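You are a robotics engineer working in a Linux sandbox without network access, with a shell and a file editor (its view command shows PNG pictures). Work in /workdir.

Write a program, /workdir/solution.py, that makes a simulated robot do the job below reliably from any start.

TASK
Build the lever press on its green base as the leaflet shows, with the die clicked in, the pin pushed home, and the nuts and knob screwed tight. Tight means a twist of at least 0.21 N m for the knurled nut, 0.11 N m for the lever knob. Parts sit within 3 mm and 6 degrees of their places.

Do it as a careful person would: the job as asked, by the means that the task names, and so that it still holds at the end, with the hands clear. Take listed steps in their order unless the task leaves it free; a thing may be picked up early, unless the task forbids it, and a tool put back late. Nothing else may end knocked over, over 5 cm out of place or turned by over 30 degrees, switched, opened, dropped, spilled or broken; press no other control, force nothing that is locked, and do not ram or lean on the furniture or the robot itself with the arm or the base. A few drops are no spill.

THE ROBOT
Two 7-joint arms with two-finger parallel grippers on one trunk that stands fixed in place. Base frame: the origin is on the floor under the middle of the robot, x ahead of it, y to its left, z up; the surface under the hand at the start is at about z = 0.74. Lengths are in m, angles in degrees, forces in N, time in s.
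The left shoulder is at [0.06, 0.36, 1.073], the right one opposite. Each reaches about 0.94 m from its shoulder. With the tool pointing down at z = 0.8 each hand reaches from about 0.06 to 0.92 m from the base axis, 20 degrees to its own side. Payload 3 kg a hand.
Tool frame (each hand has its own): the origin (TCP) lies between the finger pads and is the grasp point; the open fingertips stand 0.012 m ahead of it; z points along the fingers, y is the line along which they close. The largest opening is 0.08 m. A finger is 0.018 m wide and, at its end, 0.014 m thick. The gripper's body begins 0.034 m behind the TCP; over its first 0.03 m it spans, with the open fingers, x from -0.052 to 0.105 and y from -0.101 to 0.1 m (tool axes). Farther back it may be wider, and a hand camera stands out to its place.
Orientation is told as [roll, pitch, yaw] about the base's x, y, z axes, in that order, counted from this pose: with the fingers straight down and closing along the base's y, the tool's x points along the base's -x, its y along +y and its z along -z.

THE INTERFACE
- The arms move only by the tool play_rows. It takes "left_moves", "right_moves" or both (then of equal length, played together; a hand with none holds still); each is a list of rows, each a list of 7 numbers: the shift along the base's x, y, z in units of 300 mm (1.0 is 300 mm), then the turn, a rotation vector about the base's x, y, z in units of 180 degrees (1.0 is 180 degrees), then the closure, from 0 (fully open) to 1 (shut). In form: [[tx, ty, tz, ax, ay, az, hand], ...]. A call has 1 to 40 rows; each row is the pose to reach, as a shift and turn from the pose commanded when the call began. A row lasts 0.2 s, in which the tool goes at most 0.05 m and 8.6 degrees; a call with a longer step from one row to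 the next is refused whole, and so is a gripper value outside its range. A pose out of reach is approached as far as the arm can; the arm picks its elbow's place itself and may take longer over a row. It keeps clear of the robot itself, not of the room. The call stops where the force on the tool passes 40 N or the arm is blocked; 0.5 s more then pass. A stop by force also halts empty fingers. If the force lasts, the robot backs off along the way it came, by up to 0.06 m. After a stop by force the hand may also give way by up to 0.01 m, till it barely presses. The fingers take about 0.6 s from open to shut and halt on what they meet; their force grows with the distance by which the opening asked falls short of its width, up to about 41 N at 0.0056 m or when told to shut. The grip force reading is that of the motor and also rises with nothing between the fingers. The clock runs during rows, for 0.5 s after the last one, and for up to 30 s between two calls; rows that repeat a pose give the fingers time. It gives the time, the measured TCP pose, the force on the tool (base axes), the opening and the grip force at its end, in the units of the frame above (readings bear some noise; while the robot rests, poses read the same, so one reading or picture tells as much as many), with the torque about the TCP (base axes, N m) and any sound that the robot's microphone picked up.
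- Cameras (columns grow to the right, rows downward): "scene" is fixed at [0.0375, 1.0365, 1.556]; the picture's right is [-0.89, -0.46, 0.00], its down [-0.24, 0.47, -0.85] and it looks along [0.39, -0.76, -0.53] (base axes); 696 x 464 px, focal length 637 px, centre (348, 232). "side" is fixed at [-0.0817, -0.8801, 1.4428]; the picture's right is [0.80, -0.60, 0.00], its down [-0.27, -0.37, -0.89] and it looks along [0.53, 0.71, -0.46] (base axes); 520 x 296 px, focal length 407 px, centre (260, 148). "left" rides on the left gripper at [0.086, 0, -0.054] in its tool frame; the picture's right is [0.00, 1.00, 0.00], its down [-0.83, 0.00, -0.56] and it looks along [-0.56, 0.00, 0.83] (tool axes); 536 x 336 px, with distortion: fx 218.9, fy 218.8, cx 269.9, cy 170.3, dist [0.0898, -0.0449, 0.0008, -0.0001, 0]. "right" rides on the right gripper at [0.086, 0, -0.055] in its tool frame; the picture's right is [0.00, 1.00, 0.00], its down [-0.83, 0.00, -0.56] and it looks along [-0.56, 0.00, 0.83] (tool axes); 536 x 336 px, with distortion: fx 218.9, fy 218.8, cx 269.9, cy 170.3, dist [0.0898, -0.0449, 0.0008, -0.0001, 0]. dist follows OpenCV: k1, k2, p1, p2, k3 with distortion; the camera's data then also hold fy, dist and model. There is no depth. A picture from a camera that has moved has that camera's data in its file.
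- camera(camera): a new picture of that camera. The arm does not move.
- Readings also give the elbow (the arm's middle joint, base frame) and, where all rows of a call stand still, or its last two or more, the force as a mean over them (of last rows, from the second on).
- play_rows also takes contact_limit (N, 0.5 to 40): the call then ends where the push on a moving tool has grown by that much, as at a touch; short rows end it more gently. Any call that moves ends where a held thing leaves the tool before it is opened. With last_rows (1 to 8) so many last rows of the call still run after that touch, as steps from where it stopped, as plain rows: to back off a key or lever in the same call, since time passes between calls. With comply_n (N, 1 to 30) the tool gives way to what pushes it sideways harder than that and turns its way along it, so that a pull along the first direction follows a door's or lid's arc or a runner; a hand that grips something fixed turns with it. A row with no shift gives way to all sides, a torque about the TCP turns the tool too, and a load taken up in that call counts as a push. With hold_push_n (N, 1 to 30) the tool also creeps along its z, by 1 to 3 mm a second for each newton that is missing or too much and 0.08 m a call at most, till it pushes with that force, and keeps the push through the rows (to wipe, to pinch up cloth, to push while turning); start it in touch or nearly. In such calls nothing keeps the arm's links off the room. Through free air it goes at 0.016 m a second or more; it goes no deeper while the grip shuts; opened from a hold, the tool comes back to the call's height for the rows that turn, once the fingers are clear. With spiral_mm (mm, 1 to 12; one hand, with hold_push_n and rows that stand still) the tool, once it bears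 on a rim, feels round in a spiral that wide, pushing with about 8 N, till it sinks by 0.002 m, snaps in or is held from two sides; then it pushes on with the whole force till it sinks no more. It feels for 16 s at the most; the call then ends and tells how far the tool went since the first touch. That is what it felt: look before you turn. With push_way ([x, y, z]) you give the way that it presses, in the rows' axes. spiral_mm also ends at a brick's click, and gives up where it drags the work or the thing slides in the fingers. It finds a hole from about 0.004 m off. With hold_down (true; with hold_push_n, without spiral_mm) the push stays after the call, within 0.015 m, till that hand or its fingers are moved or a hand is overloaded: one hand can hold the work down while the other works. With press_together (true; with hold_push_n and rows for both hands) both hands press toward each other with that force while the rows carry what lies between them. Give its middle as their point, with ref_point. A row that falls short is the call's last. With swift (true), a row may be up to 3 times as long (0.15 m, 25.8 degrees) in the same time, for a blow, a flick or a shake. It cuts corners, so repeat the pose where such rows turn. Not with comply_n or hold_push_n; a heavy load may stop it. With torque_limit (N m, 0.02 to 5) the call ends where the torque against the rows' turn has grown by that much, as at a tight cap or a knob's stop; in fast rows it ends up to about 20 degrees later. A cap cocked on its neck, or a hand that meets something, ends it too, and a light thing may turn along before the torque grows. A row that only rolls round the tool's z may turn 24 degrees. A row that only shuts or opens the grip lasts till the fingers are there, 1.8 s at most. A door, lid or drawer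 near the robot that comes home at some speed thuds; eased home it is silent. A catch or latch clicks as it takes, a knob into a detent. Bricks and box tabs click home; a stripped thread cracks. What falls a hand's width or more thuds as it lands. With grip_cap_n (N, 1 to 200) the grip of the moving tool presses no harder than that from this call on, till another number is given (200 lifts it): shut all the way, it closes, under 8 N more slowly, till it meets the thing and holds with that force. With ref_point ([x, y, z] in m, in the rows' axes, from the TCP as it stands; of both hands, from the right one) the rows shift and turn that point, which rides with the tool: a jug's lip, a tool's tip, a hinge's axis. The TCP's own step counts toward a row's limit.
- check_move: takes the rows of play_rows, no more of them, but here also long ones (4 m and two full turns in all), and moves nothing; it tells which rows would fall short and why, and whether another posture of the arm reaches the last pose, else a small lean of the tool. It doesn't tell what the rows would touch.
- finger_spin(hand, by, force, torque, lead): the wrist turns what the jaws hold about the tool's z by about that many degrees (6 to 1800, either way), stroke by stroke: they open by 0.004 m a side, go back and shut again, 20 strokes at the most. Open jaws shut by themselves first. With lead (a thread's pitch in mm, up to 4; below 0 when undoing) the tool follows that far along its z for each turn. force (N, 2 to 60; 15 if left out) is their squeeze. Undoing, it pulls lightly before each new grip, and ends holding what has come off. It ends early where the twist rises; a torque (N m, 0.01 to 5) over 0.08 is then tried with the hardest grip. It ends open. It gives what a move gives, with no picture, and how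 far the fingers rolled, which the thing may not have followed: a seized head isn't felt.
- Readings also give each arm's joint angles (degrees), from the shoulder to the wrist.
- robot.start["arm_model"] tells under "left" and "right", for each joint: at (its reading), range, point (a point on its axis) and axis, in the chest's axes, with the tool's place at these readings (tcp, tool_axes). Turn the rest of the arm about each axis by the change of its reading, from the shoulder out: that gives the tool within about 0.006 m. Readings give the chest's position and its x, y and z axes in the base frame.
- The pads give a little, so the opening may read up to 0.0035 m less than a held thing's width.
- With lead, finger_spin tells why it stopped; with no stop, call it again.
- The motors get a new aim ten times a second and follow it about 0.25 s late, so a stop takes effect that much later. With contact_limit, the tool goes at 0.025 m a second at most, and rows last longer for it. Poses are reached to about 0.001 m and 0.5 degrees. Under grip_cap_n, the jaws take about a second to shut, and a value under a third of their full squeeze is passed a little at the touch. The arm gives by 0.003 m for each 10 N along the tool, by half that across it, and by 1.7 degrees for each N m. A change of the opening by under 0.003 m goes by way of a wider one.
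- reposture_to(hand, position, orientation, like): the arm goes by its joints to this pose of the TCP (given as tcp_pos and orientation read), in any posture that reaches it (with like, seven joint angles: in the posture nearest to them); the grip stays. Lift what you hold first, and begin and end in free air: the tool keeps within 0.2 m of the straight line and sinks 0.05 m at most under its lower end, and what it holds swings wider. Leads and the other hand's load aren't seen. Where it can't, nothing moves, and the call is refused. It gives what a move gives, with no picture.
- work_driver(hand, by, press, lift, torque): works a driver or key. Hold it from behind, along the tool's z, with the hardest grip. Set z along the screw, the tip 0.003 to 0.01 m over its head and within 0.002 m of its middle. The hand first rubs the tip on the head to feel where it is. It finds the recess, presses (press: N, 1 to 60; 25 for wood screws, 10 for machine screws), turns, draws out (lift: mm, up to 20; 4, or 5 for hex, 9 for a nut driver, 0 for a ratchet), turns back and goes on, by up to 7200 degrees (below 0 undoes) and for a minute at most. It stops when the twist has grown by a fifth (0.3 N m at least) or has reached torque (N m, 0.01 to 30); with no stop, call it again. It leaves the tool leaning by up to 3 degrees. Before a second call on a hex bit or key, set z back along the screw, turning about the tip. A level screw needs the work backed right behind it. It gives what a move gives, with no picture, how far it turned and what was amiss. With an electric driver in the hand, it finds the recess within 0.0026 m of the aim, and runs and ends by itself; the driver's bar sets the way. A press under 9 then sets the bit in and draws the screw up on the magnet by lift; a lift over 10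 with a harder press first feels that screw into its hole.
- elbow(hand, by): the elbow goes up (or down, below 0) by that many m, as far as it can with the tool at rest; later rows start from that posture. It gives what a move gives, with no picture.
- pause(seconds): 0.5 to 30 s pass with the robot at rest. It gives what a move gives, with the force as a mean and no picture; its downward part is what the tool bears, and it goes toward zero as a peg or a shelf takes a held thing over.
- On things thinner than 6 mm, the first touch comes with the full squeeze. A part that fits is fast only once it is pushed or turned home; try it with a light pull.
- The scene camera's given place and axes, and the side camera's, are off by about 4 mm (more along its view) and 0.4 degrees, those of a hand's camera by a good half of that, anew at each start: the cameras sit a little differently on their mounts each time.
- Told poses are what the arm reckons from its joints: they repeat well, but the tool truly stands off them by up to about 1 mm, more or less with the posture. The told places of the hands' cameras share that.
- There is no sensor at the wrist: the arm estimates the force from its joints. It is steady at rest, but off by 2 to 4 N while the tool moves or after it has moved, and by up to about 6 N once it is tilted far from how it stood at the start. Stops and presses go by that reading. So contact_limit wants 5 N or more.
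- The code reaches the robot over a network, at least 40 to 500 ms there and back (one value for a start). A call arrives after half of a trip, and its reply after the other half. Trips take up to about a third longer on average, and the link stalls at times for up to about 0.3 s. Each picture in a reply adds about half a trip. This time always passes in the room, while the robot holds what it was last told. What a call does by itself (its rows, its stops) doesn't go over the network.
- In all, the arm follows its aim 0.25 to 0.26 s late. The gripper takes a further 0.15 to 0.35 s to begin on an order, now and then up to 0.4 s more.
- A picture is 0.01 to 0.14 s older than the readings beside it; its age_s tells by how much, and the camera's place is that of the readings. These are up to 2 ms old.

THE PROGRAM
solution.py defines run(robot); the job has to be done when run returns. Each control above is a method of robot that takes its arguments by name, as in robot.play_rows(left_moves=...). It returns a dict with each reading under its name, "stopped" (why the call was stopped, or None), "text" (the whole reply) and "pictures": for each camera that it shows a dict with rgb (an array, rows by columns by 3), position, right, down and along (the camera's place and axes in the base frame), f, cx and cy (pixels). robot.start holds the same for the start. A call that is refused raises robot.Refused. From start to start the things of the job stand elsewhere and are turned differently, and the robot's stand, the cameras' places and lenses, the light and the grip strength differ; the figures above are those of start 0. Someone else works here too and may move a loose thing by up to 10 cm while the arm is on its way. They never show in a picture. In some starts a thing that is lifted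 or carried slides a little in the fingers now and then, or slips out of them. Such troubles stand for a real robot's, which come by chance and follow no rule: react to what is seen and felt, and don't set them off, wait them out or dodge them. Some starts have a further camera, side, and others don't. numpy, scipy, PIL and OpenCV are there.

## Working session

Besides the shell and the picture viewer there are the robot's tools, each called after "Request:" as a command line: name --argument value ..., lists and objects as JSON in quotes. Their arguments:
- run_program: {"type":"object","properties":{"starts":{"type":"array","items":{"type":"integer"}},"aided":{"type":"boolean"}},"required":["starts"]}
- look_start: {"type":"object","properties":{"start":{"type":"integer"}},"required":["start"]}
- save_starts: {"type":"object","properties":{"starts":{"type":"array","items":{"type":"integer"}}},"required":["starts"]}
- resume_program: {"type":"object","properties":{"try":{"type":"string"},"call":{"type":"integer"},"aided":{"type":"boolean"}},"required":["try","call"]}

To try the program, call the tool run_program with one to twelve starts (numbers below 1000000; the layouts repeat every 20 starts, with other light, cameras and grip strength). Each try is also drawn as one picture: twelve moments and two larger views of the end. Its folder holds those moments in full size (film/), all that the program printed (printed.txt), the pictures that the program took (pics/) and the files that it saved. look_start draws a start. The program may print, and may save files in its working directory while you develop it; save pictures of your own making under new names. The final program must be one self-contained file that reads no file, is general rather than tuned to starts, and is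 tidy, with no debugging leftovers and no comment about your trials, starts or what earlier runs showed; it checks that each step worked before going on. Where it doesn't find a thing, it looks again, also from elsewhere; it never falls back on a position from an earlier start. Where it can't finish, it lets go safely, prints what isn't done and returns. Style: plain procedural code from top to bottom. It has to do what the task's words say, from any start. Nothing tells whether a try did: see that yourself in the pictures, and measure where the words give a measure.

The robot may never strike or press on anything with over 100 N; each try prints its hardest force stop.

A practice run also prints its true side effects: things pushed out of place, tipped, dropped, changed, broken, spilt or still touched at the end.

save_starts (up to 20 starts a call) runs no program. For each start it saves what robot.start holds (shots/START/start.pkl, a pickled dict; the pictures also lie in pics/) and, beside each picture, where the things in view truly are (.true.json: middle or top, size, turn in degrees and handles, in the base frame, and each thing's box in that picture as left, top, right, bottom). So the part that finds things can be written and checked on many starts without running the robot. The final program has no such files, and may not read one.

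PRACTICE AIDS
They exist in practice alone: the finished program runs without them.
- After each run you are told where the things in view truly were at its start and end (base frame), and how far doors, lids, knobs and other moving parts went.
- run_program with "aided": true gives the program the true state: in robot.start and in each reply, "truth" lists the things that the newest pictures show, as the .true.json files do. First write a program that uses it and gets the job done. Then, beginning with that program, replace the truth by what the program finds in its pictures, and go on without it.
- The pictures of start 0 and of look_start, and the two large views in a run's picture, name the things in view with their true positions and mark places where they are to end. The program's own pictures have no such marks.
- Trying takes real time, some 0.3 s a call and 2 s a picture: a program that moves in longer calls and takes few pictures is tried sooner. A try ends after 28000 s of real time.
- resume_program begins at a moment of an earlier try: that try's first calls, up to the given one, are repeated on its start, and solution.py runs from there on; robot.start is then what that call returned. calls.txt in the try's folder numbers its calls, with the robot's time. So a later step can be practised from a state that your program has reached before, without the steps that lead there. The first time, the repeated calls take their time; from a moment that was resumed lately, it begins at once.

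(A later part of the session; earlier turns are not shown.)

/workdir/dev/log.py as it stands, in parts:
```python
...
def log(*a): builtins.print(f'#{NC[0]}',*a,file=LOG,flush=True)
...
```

Request:
run_program --starts '[44,45,47,29,38,54,57,59]' --aided true

```text
start 44: the program ran to its end; ended at 1356 s after 692 calls; force stops 1, the hardest at 40 N; side effects: none; picture: runs/021_start44/film.png
truly, at the start (base frame, m): spring seat middle [0.663, 0.27, 0.744], turned -65.0 degrees; return spring middle [0.481, 0.28, 0.757], turned -126.0 degrees; rubber buffer middle [0.755, 0.231, 0.746], turned 18.0 degrees; thick washer middle [0.488, -0.05, 0.76], turned -84.0 degrees; spring seat middle [0.811, 0.092, 0.744], turned -36.0 degrees; return spring middle [0.664, 0.214, 0.757], turned -96.0 degrees; rubber buffer middle [0.831, 0.423, 0.746], turned 15.0 degrees; thick washer middle [0.493, -0.099, 0.76], turned -84.0 degrees; slide bar middle [0.727, 0.353, 0.747], turned 89.0 degrees; punch middle [0.497, 0.024, 0.78], turned -77.0 degrees; press bridge middle [0.783, -0.025, 0.765], turned 100.0 degrees; press lever middle [0.691, -0.177, 0.75], turned 62.0 degrees; pivot pin middle [0.599, -0.044, 0.747], turned -72.0 degrees; nest die middle [0.777, 0.183, 0.75], turned 86.0 degrees; knurled nut middle [0.512, -0.258, 0.748], turned 45.0 degrees; knurled nut middle [0.705, -0.07, 0.748], turned -100.0 degrees
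truly, at the end (base frame, m): spring seat middle [0.695, 0.138, 0.758], turned -87.0 degrees; return spring middle [0.695, 0.137, 0.779], turned -144.0 degrees; rubber buffer middle [0.695, 0.137, 0.816], turned 32.0 degrees; thick washer middle [0.488, -0.05, 0.76], turned -84.0 degrees; spring seat middle [0.695, 0.042, 0.758], turned -97.0 degrees; return spring middle [0.695, 0.042, 0.779], turned -100.0 degrees; rubber buffer middle [0.695, 0.042, 0.816], turned -15.0 degrees; thick washer middle [0.493, -0.099, 0.76], turned -84.0 degrees; slide bar middle [0.695, 0.089, 0.803], turned 90.0 degrees; punch middle [0.588, -0.007, 0.747], turned 144.0 degrees; press bridge middle [0.783, -0.025, 0.765], turned 100.0 degrees; press lever middle [0.691, -0.177, 0.75], turned 62.0 degrees; pivot pin middle [0.6, -0.044, 0.747], turned -75.0 degrees; nest die middle [0.695, 0.09, 0.758], turned 44.0 degrees; knurled nut middle [0.512, -0.258, 0.748], turned 45.0 degrees; knurled nut middle [0.705, -0.07, 0.748], turned -100.0 degrees
#259 the left hand was stopped
#260 the punch slipped out of the fingers
#692 Stopped: the punch was not found. Not fitted: punch, bridge, washer, washer, nut, nut, lever, pin, knob

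start 45: the program ran to its end; ended at 576 s after 342 calls; force stops 0; side effects: none; picture: runs/021_start45/film.png
truly, at the start (base frame, m): spring seat middle [0.467, -0.054, 0.744], turned 70.0 degrees; return spring middle [0.516, 0.152, 0.757], turned 86.0 degrees; rubber buffer middle [0.566, -0.08, 0.746], turned 145.0 degrees; thick washer middle [0.44, -0.124, 0.76], turned -86.0 degrees; spring seat middle [0.481, 0.267, 0.744], turned 128.0 degrees; return spring middle [0.413, 0.171, 0.757], turned -87.0 degrees; rubber buffer middle [0.665, 0.215, 0.746], turned -109.0 degrees; thick washer middle [0.443, -0.174, 0.76], turned -86.0 degrees; slide bar middle [0.632, 0.291, 0.747], turned 159.0 degrees; punch middle [0.612, 0.173, 0.78], turned -93.0 degrees; press bridge middle [0.604, -0.249, 0.765], turned 179.0 degrees; press lever middle [0.753, -0.184, 0.75], turned -11.0 degrees; pivot pin middle [0.464, 0.019, 0.747], turned -84.0 degrees; nest die middle [0.752, 0.2, 0.75], turned 24.0 degrees; knurled nut middle [0.703, 0.11, 0.748], turned 95.0 degrees; knurled nut middle [0.761, 0.043, 0.748], turned -21.0 degrees
truly, at the end (base frame, m): spring seat middle [0.645, -0.058, 0.758], turned 57.0 degrees; return spring middle [0.644, -0.058, 0.779], turned 50.0 degrees; rubber buffer middle [0.566, -0.08, 0.746], turned 145.0 degrees; thick washer middle [0.44, -0.124, 0.76], turned -86.0 degrees; spring seat middle [0.645, 0.038, 0.758], turned 132.0 degrees; return spring middle [0.645, 0.037, 0.779], turned -103.0 degrees; rubber buffer middle [0.665, 0.215, 0.746], turned -109.0 degrees; thick washer middle [0.443, -0.174, 0.76], turned -86.0 degrees; slide bar middle [0.632, 0.291, 0.747], turned 159.0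 degrees; punch middle [0.612, 0.173, 0.78], turned -93.0 degrees; press bridge middle [0.604, -0.249, 0.765], turned 179.0 degrees; press lever middle [0.753, -0.184, 0.75], turned -11.0 degrees; pivot pin middle [0.464, 0.019, 0.747], turned -84.0 degrees; nest die middle [0.645, -0.01, 0.758], turned 5.0 degrees; knurled nut middle [0.703, 0.11, 0.748], turned 95.0 degrees; knurled nut middle [0.761, 0.043, 0.748], turned -21.0 degrees
#106 the seat slipped out of the fingers
#196 the spring slipped out of the fingers
#331 the left hand cannot get out of the way
#332 the left hand cannot get out of the way
#333 the left hand cannot get out of the way
#334 the left hand cannot get out of the way
#335 the left hand cannot get out of the way
#336 the left hand cannot get out of the way
#337 the left hand cannot get out of the way
#338 the left hand cannot get out of the way
#339 the left hand cannot get out of the way
#340 the left hand cannot get out of the way
#341 the left hand cannot get out of the way
#342 Stopped: the left hand cannot get out of the way. Not fitted: spring, bar, buffer, buffer, punch, bridge, washer, washer, nut, nut,

start 47: the program ran to its end; ended at 1183 s after 643 calls; force stops 0; side effects: none; picture: runs/021_start47/film.png
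truly, at the start (base frame, m): spring seat middle [0.57, -0.034, 0.744], turned 3.0 degrees; return spring middle [0.293, 0.254, 0.757], turned 18.0 degrees; rubber buffer middle [0.377, -0.165, 0.746], turned -93.0 degrees; thick washer middle [0.396, -0.227, 0.76], turned -91.0 degrees; spring seat middle [0.625, 0.083, 0.744], turned 54.0 degrees; return spring middle [0.33, 0.126, 0.757], turned -66.0 degrees; rubber buffer middle [0.53, 0.208, 0.746], turned 81.0 degrees; thick washer middle [0.396, -0.277, 0.76], turned -91.0 degrees; slide bar middle [0.501, 0.099, 0.747], turned 124.0 degrees; punch middle [0.391, -0.004, 0.78], turned -104.0 degrees; press bridge middle [0.578, -0.26, 0.765], turned 15.0 degrees; press lever middle [0.343, -0.397, 0.75], turned 80.0 degrees; pivot pin middle [0.334, -0.026, 0.747], turned -114.0 degrees; nest die middle [0.387, 0.159, 0.75], turned -137.0 degrees; knurled nut middle [0.547, -0.365, 0.748], turned 3.0 degrees; knurled nut middle [0.453, -0.241, 0.748], turned 108.0 degrees
truly, at the end (base frame, m): spring seat middle [0.495, -0.108, 0.758], turned 41.0 degrees; return spring middle [0.494, -0.108, 0.779], turned -18.0 degrees; rubber buffer middle [0.495, -0.108, 0.816], turned -118.0 degrees; thick washer middle [0.494, -0.108, 0.839], turned -81.0 degrees; spring seat middle [0.495, -0.012, 0.758], turned 29.0 degrees; return spring middle [0.495, -0.012, 0.779], turned -64.0 degrees; rubber buffer middle [0.495, -0.012, 0.816], turned 75.0 degrees; thick washer middle [0.494, -0.012, 0.839], turned -55.0 degrees; slide bar middle [0.495, -0.06, 0.803], turned 90.0 degrees; punch middle [0.495, -0.061, 0.82], turned -109.0 degrees; press bridge middle [0.509, -0.06, 0.848], turned -90.0 degrees;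 press lever middle [0.483, -0.059, 0.864], turned -91.0 degrees; pivot pin middle [0.528, -0.068, 0.861], turned 167.0 degrees; nest die middle [0.495, -0.06, 0.758], turned -167.0 degrees; knurled nut middle [0.495, -0.012, 0.85], turned 3.0 degrees; knurled nut middle [0.495, -0.108, 0.85], turned 101.0 degrees
#643 The press is built.

start 29: the program ran to its end; ended at 1197 s after 689 calls; force stops 0; side effects: none; picture: runs/021_start29/film.png
truly, at the start (base frame, m): spring seat middle [0.542, -0.061, 0.744], turned 5.0 degrees; return spring middle [0.605, 0.003, 0.757], turned 4.0 degrees; rubber buffer middle [0.657, 0.195, 0.746], turned 53.0 degrees; thick washer middle [0.521, -0.172, 0.76], turned -108.0 degrees; spring seat middle [0.59, 0.071, 0.744], turned -8.0 degrees; return spring middle [0.504, 0.161, 0.757], turned -81.0 degrees; rubber buffer middle [0.578, 0.196, 0.746], turned -27.0 degrees; thick washer middle [0.506, -0.22, 0.76], turned -108.0 degrees; slide bar middle [0.573, 0.298, 0.747], turned 21.0 degrees; punch middle [0.523, 0.09, 0.78], turned -95.0 degrees; press bridge middle [0.681, -0.179, 0.765], turned 164.0 degrees; press lever middle [0.695, -0.353, 0.75], turned 101.0 degrees; pivot pin middle [0.557, 0.009, 0.747], turned -118.0 degrees; nest die middle [0.796, 0.201, 0.75], turned -20.0 degrees; knurled nut middle [0.674, 0.135, 0.748], turned 45.0 degrees; knurled nut middle [0.763, 0.115, 0.748], turned 30.0 degrees
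truly, at the end (base frame, m): spring seat middle [0.695, 0.038, 0.758], turned 3.0 degrees; return spring middle [0.696, -0.058, 0.779], turned 29.0 degrees; rubber buffer middle [0.695, 0.038, 0.816], turned 47.0 degrees; thick washer middle [0.694, 0.038, 0.839], turned -91.0 degrees; spring seat middle [0.695, -0.058, 0.758], turned 9.0 degrees; return spring middle [0.694, 0.039, 0.779], turned -88.0 degrees; rubber buffer middle [0.695, -0.058, 0.816], turned -21.0 degrees; thick washer middle [0.694, -0.058, 0.839], turned -103.0 degrees; slide bar middle [0.695, -0.01, 0.803], turned -90.0 degrees; punch middle [0.695, -0.01, 0.82], turned -101.0 degrees; press bridge middle [0.709, -0.009, 0.848], turned -90.0 degrees; press lever middle [0.683, -0.009, 0.864], turned -90.0 degrees; pivot pin middle [0.728, -0.019, 0.861], turned 167.0 degrees; nest die middle [0.695, -0.01, 0.758], turned -14.0 degrees; knurled nut middle [0.695, 0.038, 0.85], turned -45.0 degrees; knurled nut middle [0.695, -0.058, 0.85], turned -114.0 degrees
#149 the spring sits askew in the fingers
#689 The press is built.

start 38: the program ran to its end; ended at 1283 s after 648 calls; force stops 2, the hardest at 40 N; side effects: none; picture: runs/021_start38/film.png
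truly, at the start (base frame, m): spring seat middle [0.562, 0.038, 0.744], turned -38.0 degrees; return spring middle [0.456, 0.063, 0.757], turned -55.0 degrees; rubber buffer middle [0.518, 0.38, 0.746], turned 42.0 degrees; thick washer middle [0.519, -0.057, 0.76], turned -89.0 degrees; spring seat middle [0.457, 0.156, 0.744], turned 162.0 degrees; return spring middle [0.433, 0.257, 0.757], turned -52.0 degrees; rubber buffer middle [0.451, 0.423, 0.746], turned 142.0 degrees; thick washer middle [0.52, -0.107, 0.76], turned -89.0 degrees; slide bar middle [0.68, 0.254, 0.747], turned -28.0 degrees; punch middle [0.534, 0.124, 0.78], turned -117.0 degrees; press bridge middle [0.633, -0.089, 0.765], turned -179.0 degrees; press lever middle [0.741, -0.234, 0.75], turned 134.0 degrees; pivot pin middle [0.487, 0.007, 0.747], turned -59.0 degrees; nest die middle [0.548, 0.244, 0.75], turned -139.0 degrees; knurled nut middle [0.785, 0.007, 0.748], turned 97.0 degrees; knurled nut middle [0.528, -0.22, 0.748], turned 2.0 degrees
truly, at the end (base frame, m): spring seat middle [0.645, 0.042, 0.758], turned -68.0 degrees; return spring middle [0.644, 0.042, 0.779], turned -98.0 degrees; rubber buffer middle [0.646, 0.042, 0.816], turned 24.0 degrees; thick washer middle [0.644, 0.138, 0.839], turned -79.0 degrees; spring seat middle [0.645, 0.138, 0.758], turned 169.0 degrees; return spring middle [0.645, 0.138, 0.779], turned -70.0 degrees; rubber buffer middle [0.646, 0.138, 0.816], turned 138.0 degrees; thick washer middle [0.644, 0.042, 0.839], turned -93.0 degrees; slide bar middle [0.645, 0.089, 0.803], turned -90.0 degrees; punch middle [0.645, 0.089, 0.82], turned -124.0 degrees; press bridge middle [0.66, 0.09, 0.848], turned -90.0 degrees; press lever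 middle [0.741, -0.234, 0.75], turned 134.0 degrees; pivot pin middle [0.487, 0.007, 0.747], turned -59.0 degrees; nest die middle [0.645, 0.09, 0.758], turned -157.0 degrees; knurled nut middle [0.604, -0.06, 0.753], turned -30.0 degrees; knurled nut middle [0.645, 0.138, 0.85], turned -49.0 degrees
#442 heard: thud
#442 the nut slipped out of the fingers
#487 the left hand fell short of its goal
#493 the left hand fell short of its goal
#648 Stopped: the nut could not be fitted. Not fitted: nut, lever, pin, knob

start 54: the program ran to its end; ended at 1182 s after 463 calls; force stops 3, the hardest at 42 N; side effects: none; picture: runs/021_start54/film.png
truly, at the start (base frame, m): spring seat middle [0.298, 0.03, 0.744], turned 76.0 degrees; return spring middle [0.638, 0.12, 0.757], turned 89.0 degrees; rubber buffer middle [0.387, -0.075, 0.746], turned -114.0 degrees; thick washer middle [0.358, -0.179, 0.76], turned -93.0 degrees; spring seat middle [0.549, 0.35, 0.744], turned 140.0 degrees; return spring middle [0.632, 0.194, 0.757], turned 103.0 degrees; rubber buffer middle [0.489, 0.134, 0.746], turned -93.0 degrees; thick washer middle [0.355, -0.229, 0.76], turned -93.0 degrees; slide bar middle [0.345, 0.211, 0.747], turned -10.0 degrees; punch middle [0.378, 0.049, 0.78], turned -107.0 degrees; press bridge middle [0.462, -0.193, 0.765], turned -5.0 degrees; press lever middle [0.517, -0.293, 0.75], turned 110.0 degrees; pivot pin middle [0.311, -0.062, 0.747], turned -104.0 degrees; nest die middle [0.383, 0.331, 0.75], turned 135.0 degrees; knurled nut middle [0.58, -0.041, 0.748], turned 132.0 degrees; knurled nut middle [0.289, -0.156, 0.748], turned 60.0 degrees
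truly, at the end (base frame, m): spring seat middle [0.298, 0.03, 0.744], turned 76.0 degrees; return spring middle [0.638, 0.12, 0.757], turned 89.0 degrees; rubber buffer middle [0.387, -0.075, 0.746], turned -114.0 degrees; thick washer middle [0.358, -0.179, 0.76], turned -93.0 degrees; spring seat middle [0.549, 0.35, 0.744], turned 140.0 degrees; return spring middle [0.632, 0.194, 0.757], turned 103.0 degrees; rubber buffer middle [0.489, 0.134, 0.746], turned -93.0 degrees; thick washer middle [0.355, -0.229, 0.76], turned -93.0 degrees; slide bar middle [0.345, 0.211, 0.747], turned -10.0 degrees; punch middle [0.366, 0.047, 0.78], turned -106.0 degrees; press bridge middle [0.462, -0.193, 0.765], turned -5.0 degrees; press lever middle [0.517, -0.293, 0.75], turned 110.0 degrees; pivot pin middle [0.311, -0.062, 0.747], turned -104.0 degrees; nest die middle [0.481, 0.204, 0.752], turned -150.0 degrees; knurled nut middle [0.58, -0.041, 0.748], turned 132.0 degrees; knurled nut middle [0.289, -0.156, 0.748], turned 60.0 degrees
#81 the die is not where it was seen
#216 the die slipped out of the fingers
#283 the right hand was stopped
#305 the right hand was stopped
#329 the right hand was stopped
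#332 the die slipped out of the fingers
#383 the hand met something on its way to the die
#450 the die did not click in
#463 Stopped: the die did not click in. Not fitted: die, seat, seat, spring, spring, bar, buffer, buffer, punch, bridge, w

start 57: the program ran to its end; ended at 1344 s after 751 calls; force stops 1, the hardest at 40 N; side effects: none; picture: runs/021_start57/film.png
truly, at the start (base frame, m): spring seat middle [0.435, 0.123, 0.744], turned 0.0 degrees; return spring middle [0.248, -0.043, 0.757], turned 41.0 degrees; rubber buffer middle [0.349, 0.381, 0.746], turned -85.0 degrees; thick washer middle [0.334, -0.13, 0.76], turned -112.0 degrees; spring seat middle [0.616, 0.317, 0.744], turned -105.0 degrees; return spring middle [0.306, 0.269, 0.757], turned 114.0 degrees; rubber buffer middle [0.557, 0.198, 0.746], turned 164.0 degrees; thick washer middle [0.315, -0.177, 0.76], turned -112.0 degrees; slide bar middle [0.423, 0.271, 0.747], turned 46.0 degrees; punch middle [0.329, 0.112, 0.78], turned -64.0 degrees; press bridge middle [0.556, -0.1, 0.765], turned -168.0 degrees; press lever middle [0.515, -0.226, 0.75], turned -102.0 degrees; pivot pin middle [0.328, 0.007, 0.747], turned -95.0 degrees; nest die middle [0.514, 0.276, 0.75], turned 8.0 degrees; knurled nut middle [0.32, -0.319, 0.748], turned 44.0 degrees; knurled nut middle [0.583, 0.048, 0.748], turned 52.0 degrees
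truly, at the end (base frame, m): spring seat middle [0.495, -0.008, 0.758], turned -21.0 degrees; return spring middle [0.495, 0.088, 0.779], turned 25.0 degrees; rubber buffer middle [0.495, -0.008, 0.816], turned -134.0 degrees; thick washer middle [0.494, 0.088, 0.839], turned -87.0 degrees; spring seat middle [0.495, 0.088, 0.758], turned -107.0 degrees; return spring middle [0.495, -0.008, 0.779], turned 99.0 degrees; rubber buffer middle [0.495, 0.088, 0.816], turned -172.0 degrees; thick washer middle [0.494, -0.008, 0.839], turned -120.0 degrees; slide bar middle [0.495, 0.04, 0.803], turned 90.0 degrees; punch middle [0.495, 0.04, 0.82], turned -58.0 degrees; press bridge middle [0.509, 0.04, 0.848], turned -90.0 degrees; press lever middle [0.484, 0.04, 0.864], turned -91.0 degrees; pivot pin middle [0.528, 0.032, 0.861], turned 167.0 degrees; nest die middle [0.495, 0.04, 0.758], turned -16.0 degrees; knurled nut middle [0.495, -0.008, 0.85], turned -19.0 degrees; knurled nut middle [0.495, 0.088, 0.85], turned -134.0 degrees
#359 the bridge is not where it was seen
#751 The press is built.

start 59: the program ran to its end; ended at 1245 s after 697 calls; force stops 0; side effects: none; picture: runs/021_start59/film.png
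truly, at the start (base frame, m): spring seat middle [0.762, 0.299, 0.744], turned -103.0 degrees; return spring middle [0.716, 0.234, 0.757], turned -32.0 degrees; rubber buffer middle [0.634, -0.034, 0.746], turned 149.0 degrees; thick washer middle [0.534, -0.043, 0.76], turned -88.0 degrees; spring seat middle [0.761, 0.382, 0.744], turned -139.0 degrees; return spring middle [0.471, 0.313, 0.757], turned 112.0 degrees; rubber buffer middle [0.798, 0.166, 0.746], turned 108.0 degrees; thick washer middle [0.536, -0.093, 0.76], turned -88.0 degrees; slide bar middle [0.66, 0.312, 0.747], turned 97.0 degrees; punch middle [0.499, 0.079, 0.78], turned -66.0 degrees; press bridge middle [0.731, -0.097, 0.765], turned 180.0 degrees; press lever middle [0.804, -0.197, 0.75], turned 71.0 degrees; pivot pin middle [0.549, 0.181, 0.747], turned -99.0 degrees; nest die middle [0.842, 0.331, 0.75], turned 159.0 degrees; knurled nut middle [0.787, 0.033, 0.748], turned -45.0 degrees; knurled nut middle [0.594, -0.185, 0.748], turned 15.0 degrees
truly, at the end (base frame, m): spring seat middle [0.695, 0.042, 0.758], turned -137.0 degrees; return spring middle [0.695, 0.042, 0.779], turned -14.0 degrees; rubber buffer middle [0.695, 0.137, 0.816], turned -176.0 degrees; thick washer middle [0.694, 0.138, 0.839], turned -77.0 degrees; spring seat middle [0.695, 0.138, 0.758], turned -158.0 degrees; return spring middle [0.695, 0.138, 0.779], turned 94.0 degrees; rubber buffer middle [0.695, 0.042, 0.816], turned 78.0 degrees; thick washer middle [0.694, 0.042, 0.839], turned -88.0 degrees; slide bar middle [0.695, 0.09, 0.803], turned 90.0 degrees; punch middle [0.695, 0.09, 0.82], turned -66.0 degrees; press bridge middle [0.709, 0.09, 0.848], turned -90.0 degrees; press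 lever middle [0.684, 0.09, 0.864], turned -91.0 degrees; pivot pin middle [0.728, 0.08, 0.861], turned 166.0 degrees; nest die middle [0.695, 0.09, 0.758], turned 105.0 degrees; knurled nut middle [0.695, 0.138, 0.85], turned -132.0 degrees; knurled nut middle [0.695, 0.042, 0.85], turned 7.0 degrees
#123 the seat is not where it was seen
#697 The press is built.
```

```bash
cd /workdir
cat > dev/lg.sh <<'EOF'
#!/bin/bash
# lg.sh run from to [exclude-regex] [width]
awk -v a=$2 -v b=$3 '{n=substr($1,2)+0} n>=a && n<=b' /workdir/runs/$1/log.txt | grep -vE "${4:-zzzz}" | sed -E 's/  +/ /g; s/array//g; s/stopped in row/STOP/; s/\((left|right) hand\)//; s/the force on the tool changed by.*/touch/; s/-0\. /0 /g; s/\. / /g; s/\[ /[/g; s/contact_limit/cl/' | cut -c1-${5:-230}
EOF
chmod +x dev/lg.sh; dev/lg.sh 021_start44 240 700 | head -30; grep -B3 -A3 "passed\|40 N\|blocked" runs/021_start57/log.txt | cut -c1-300 | head -20
```

```text
#240 held buffer [0 0 0 0 0.] near [0 0 0 -0.] scores 0.68 0.68 w 20.4 (([-0.3, -1.1, -0.9]), 0)
#241 lineup [-0.1 0.5 0.5 0 0 0.3] 0.84
#242 play l 20 {'cl': 6} t 445.7 [0.5 -47.9 96.9] [-0.1, 0.0, -51.6] F [-0.9, -0.4, -0.7] Mz -0.01 w 20.4 31.0
#243 play l 9 {'cl': 6} t 448.3 [0.7 -48 85.2] [-0.1, 0.0, -51.6] F [-0.4, 0.4, 1.5] Mz -0.06 w 20.4 31.1
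#248 CHECK buffer 0.0 home 0.63 [0.1 0.4 0.3 0 0 0 ] raised 0.59 [-1.2 0.2 2.6] [[0.0, 47.0, 77.0, 32.0, 0], [0.0, -48.0, 77.0, -15.0, 0]]
#249 PLAN punch left final cost 0.3 pick [-197.9 -65.8 60 -52 180 ] put [0 0 101 -51.9 180 ] gripcost 0.0 0.7 s [42 27 -15 115 -18 18 47.]
#254 play l 2 {'cl': 8} t 466.1 [-196.7 -65.7 60.1] [-0.2, 0.1, -51.9] F [1.2, 1.1, 1.4] Mz 0.05 w 27.3 0.1
#256 took [0.5 0 -0.2 0 -0.1 0 ] w 13.5 scores [np.float64(0.6), np.float64(0.62), np.float64(0.6)] [[-198.0, -66.0, 41.0, -77.0, 0]]
#257 play l 2 {'cl': 15} t 470.2 [-197.1 -65.6 91.9] [-0.2, 0.1, -51.9] F [0.9, -1.3, -2.7] Mz -0.26 w 13.5 31.2
#258 held punch [0 0 0 0 0.] near [0 0 0 0.] scores 0.68 0.68 w 13.5 (([-0.5, -0.9, 0.4]), 0)
#258 way 14 z [66, 86, 92, 94, 136] 0.3 s
#259 play l 17 {} t 473.2 [-129.8 -43.4 80.7] [-0.5, -0.2, -52.1] F [0.4, 1.7, -2.5] Mz 0.01 w 13.0 0.0 stops so far: 1, the hardest at 40 N STOP 6 : the force on the tool passed its limit at 40 N (the readings are from [27.2, 30.
#259 PRINT Trying again: the left hand was stopped
#260 play l 2 {'cl': 15} t 475.4 [-130 -43.6 112.1] [-0.5, -0.1, -52.1] F [-0.4, 1.0, -1.8] Mz -0.07 w 0.0 24.1 stops so far: 1, the hardest at 40 N
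#260 PRINT Trying again: the punch slipped out of the fingers
#261 play l 2 {} t 477.0 [-129.9 -43.3 112.1] [-0.2, 0.3, -52.1] F [1.0, 0.8, -0.4] Mz -0.04 w 8.0 0.0 stops so far: 1, the hardest at 40 N [27.2, 26.3, 4.6, 117.5, -3.3, 36.6, -18.1]
#262 play l 2 {'cl': 20} t 479.6 [-130 -43.7 151.9] [-0.2, 0.3, -52.1] F [-1.0, 0.6, -2.6] Mz -0.1 w 8.0 0.0 stops so far: 1, the hardest at 40 N
#263 play l 4 {} t 481.2 [-129.6 -43.6 205 ] [-0.3, 0.3, -52.1] F [0.6, -0.7, -0.5] Mz 0.03 w 8.0 0.1 stops so far: 1, the hardest at 40 N [26.3, 16.8, 5.7, 116.0, -2.0, 47.6, -19.0]
#265 play l 13 {} t 485.6 [-40.4 -0.5 177.8] [0.1, -24.8, 0.2] F [-1.9, 1.1, 0.6] Mz -0.1 w 80.0 0.0 stops so far: 1, the hardest at 40 N [39.3, 23.3, -15.4, 120.0, -18.0, 15.9, 42.9]
#268 play l 10 {} t 489.3 [-17.6 14.3 182.8] [0.1, -14.6, -40.0] F [-0.8, 0.7, -2.8] Mz 0.22 w 80.0 0.2 stops so far: 1, the hardest at 40 N [13.6, 25.5, 8.9, 111.4, 1.5, 29.5, -20.1]
#271 play l 13 {} t 493.6 [-11.2 -7.9 184.5] [0.1, -9.6, 35.0] F [0.7, 0.4, -0.3] Mz 0.18 w 80.0 0.1 stops so far: 1, the hardest at 40 N [35.0, 30.7, -10.8, 99.6, -4.2, 45.6, 63.8]
#272 CHECK punch None home 0.01 [0 -0.1 0.1 0 0 0 ] raised 0.03 [0 1 3.5] [[-107.0, -97.0, 8.0, 144.0, 90]]
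#274 play l 12 {} t 497.9 [-159 -104.1 178.9] [0.4, 19.9, 0.2] F [0.0, -0.2, -2.0] Mz 0.05 w 80.0 0.2 stops so far: 1, the hardest at 40 N [30.7, 29.0, 5.0, 99.0, 9.4, 68.9, 30.9]
#277 play l 6 {} t 500.6 [-157.8 16.8 178.6] [-0.2, 20.0, 0.0] F [0.2, 0.9, 0.2] Mz 0.06 w 80.0 0.1 stops so far: 1, the hardest at 40 N [26.1, 19.5, -0.8, 113.6, 9.7, 65.3, 19.8]
#280 play l 6 {} t 503.3 [-48.3 16.5 179.2] [-0.2, 20.0, -0.1] F [3.0, -0.3, -1.1] Mz -0.01 w 80.0 0.0 stops so far: 1, the hardest at 40 N [22.6, 36.2, -1.7, 86.4, 8.4, 76.3, 17.7]
#283 play l 6 {} t 506.0 [-48.8 -103.3 178.6] [-0.1, 20.0, -0.1] F [0.2, 1.1, -0.3] Mz 0.06 w 80.0 0.1 stops so far: 1, the hardest at 40 N [28.8, 47.4, 1.5, 67.5, 8.9, 82.6, 27.3]
#285 play l 16 {} t 513.5 [-175.1 470.1 330.7] [0.0, -0.1, -19.9] F [-0.7, 1.4, 0.1] Mz 0.05 w 80.0 0.0 stops so far: 1, the hardest at 40 N [-0.4, -8.3, -22.4, 127.7, -3.6, 60.0, -40.7]
#287 play r 15 {} t 517.6 [-211.1 -163.2 161.6] [0.0, -4.9, -50.0] F [-0.8, 0.5, -1.0] Mz 0.14 w 80.0 0.0 stops so far: 1, the hardest at 40 N [8.7, 10.3, 25.8, 134.9, -15.9, 36.3, 97.0]
#290 play r 17 {} t 522.5 [-164.6 -155.8 153.9] [0.2, 21.9, 20.2] F [-1.5, -2.0, -2.4] Mz -0.1 w 80.0 0.0 stops so far: 1, the hardest at 40 N [4.7, 29.2, 28.8, 107.2, -9.3, 68.8, 17.8]
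#293 play r 10 {} t 525.9 [-232.8 -181.4 158.8] [-0.1, -14.8, 20.0] F [0.9, 2.4, -0.2] Mz 0.03 w 80.0 0.1 stops so far: 1, the hardest at 40 N [0.2, 4.3, 31.1, 149.1, -22.4, 13.6, 32.1]
#195   play r 2 {'contact_limit': 10} t 322.0 [  0.7  48.5 127. ] [-0.1, -5.1, 62.0] F [0.4, 1.3, 0.3] Mz -0.16 w 16.8 39.9
#196   play r 20 {'contact_limit': 10} t 323.9 [  0.3  48.9 123.9] [-0.1, -5.1, 62.1] F [1.3, 3.4, 3.3] Mz -0.12 w 16.8 40.1 stopped in row 6 (right hand): the force on the tool changed by as much as was asked; the commanded 
#197   held spring [ 1.8 -0.2 12.4  5.  -0.2] near [ 0.  -0.   0.4  0. ] scores 0.74 0.72 w 16.8 (array([-1.9, -0.4,  2.4]), 1)
#198   play r 2 {'hold_push_n': 8, 'spiral_mm': 3} t 328.3 [ 0.2 48.2 75.6] [-0.1, -5.1, 62.0] F [0.4, 0.6, 1.5] Mz -0.06 w 16.8 40.0 stops so far: 1, the hardest at 40 N stopped in row 2 (right hand): the force on the tool passed its limit at 40 N (the readings are from
#199   play r 2 {} t 329.9 [ 0.2 48.1 75.7] [-0.1, -5.1, 62.1] F [0.2, 1.2, 1.7] Mz -0.04 w 23.8 0.0 stops so far: 1, the hardest at 40 N [14.1, 38.9, 31.5, 112.3, -33.4, 32.7, 5.0]
#200   play r 5 {} t 331.5 [ -1.8  44.  120.2] [-0.1, -5.1, 62.1] F [0.6, 1.5, 0.9] Mz -0.07 w 23.8 0.1 stops so far: 1, the hardest at 40 N [11.0, 33.3, 35.2, 114.5, -29.4, 36.0, 2.4]
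#202   play r 16 {} t 335.4 [-39.5  47.5 137. ] [-0.2, -25.2, 0.3] F [2.3, 1.7, 1.4] Mz -0.06 w 80.0 0.0 stops so far: 1, the hardest at 40 N [33.1, 22.4, 16.6, 123.5, -57.5, 29.5, 97.2]
#203   CHECK spring 0.0 home 0.59 [ 0.1 -0.   0.1  0.   0.   0. ] raised 0.55 [-1.2 -0.1  2.6] [[0.0, 48.0, 39.0, 25.0, 0], [-189.0, 229.0, 17.0, 114.0, 0]]
#204 PLAN spring right final cost 5.0 pick [-188.9  228.7   26.    74.   180. ] put [ -0. -48.  79.  62. 180.] gripcost 0.0 1.0 s [ 33.  22.  17. 124. -58.  30.  97.]
#205   play r 18 {} t 341.0 [-188.3  229.   132.3] [0.1, 0.1, 73.9] F [0.0, 0.9, 2.1] Mz 0.08 w 30.8 0.1 stops so far: 1, the hardest at 40 N [35.1, 43.9, 39.7, 95.9, -33.6, 52.9, 14.1]
#207   play r 6 {} t 343.1 [-188.3  229.2   60.8] [0.1, 0.1, 73.8] F [-1.3, 2.0, 1.0] Mz -0.06 w 30.8 0.1 stops so far: 1, the hardest at 40 N [37.5, 51.2, 36.2, 94.4, -38.4, 47.6, 16.5]
#209   play r 2 {'contact_limit': 8} t 345.5 [-188.8  228.8   25.9] [0.1, 0.1, 73.9] F [-0.7, 0.0, 3.1] Mz 0.01 w 30.8 0.0 stops so far: 1, the hardest at 40 N
#210   play r 2 {} t 346.9 [-188.9  228.8   25.9] [0.1, 0.1, 73.9] F [-0.7, -0.1, 2.6] Mz 0.01 w 17.2 40.4 stops so far: 1, the hardest at 40 N [39.2, 54.7, 33.9, 93.0, -40.0, 45.0, 17.2]
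#211   took [-0.2  0.   0.2  0.  -0.1  0. ] w 17.2 scores [np.float64(0.68), np.float64(0.71), np.float64(0.73)] [[0.0, 48.0, 39.0, 25.0, 0], [-189.0, 229.0, 17.0, 113.0, 0]]
#212   play r 2 {'contact_limit': 15} t 348.6 [-188.3  228.5   41.5] [0.1, 0.1, 73.9] F [0.0, -0.9, 0.0] Mz 0.02 w 17.2 39.8 stops so far: 1, the hardest at 40 N
#213   held spring [0. 0. 0. 0. 0.] near [ 0.  0. -0. -0.] scores 0.86 0.86 w 17.2 (array([-0.3,  0.9, -0.9]), 0)
#213   way 18 z [42, 51, 86, 145, 146] 0.3 s
#214   play r 20 {} t 354.2 [-14.3 -27.4 144.8] [-0.2, 0.2, 63.1] F [-0.5, 1.2, 0.7] Mz -0.13 w 17.2 39.7 stops so far: 1, the hardest at 40 N [-1.2, 24.7, 42.9, 123.7, -26.2, 40.8, -3.6]
#215   play r 3 {} t 355.4 [ -0.4 -47.8 146.1] [-0.2, 0.2, 62.2] F [0.8, 0.9, 0.9] Mz 0.03 w 17.2 40.3 stops so far: 1, the hardest at 40 N [-3.3, 23.9, 42.5, 124.3, -25.5, 40.6, -5.7]
#216   held spring [0. 0. 0. 0. 0.] near [ 0.  0. -0.  0.] scores 0.82 0.82 w 17.2 (array([-0. , -0.3, -0.3]), 0)
```

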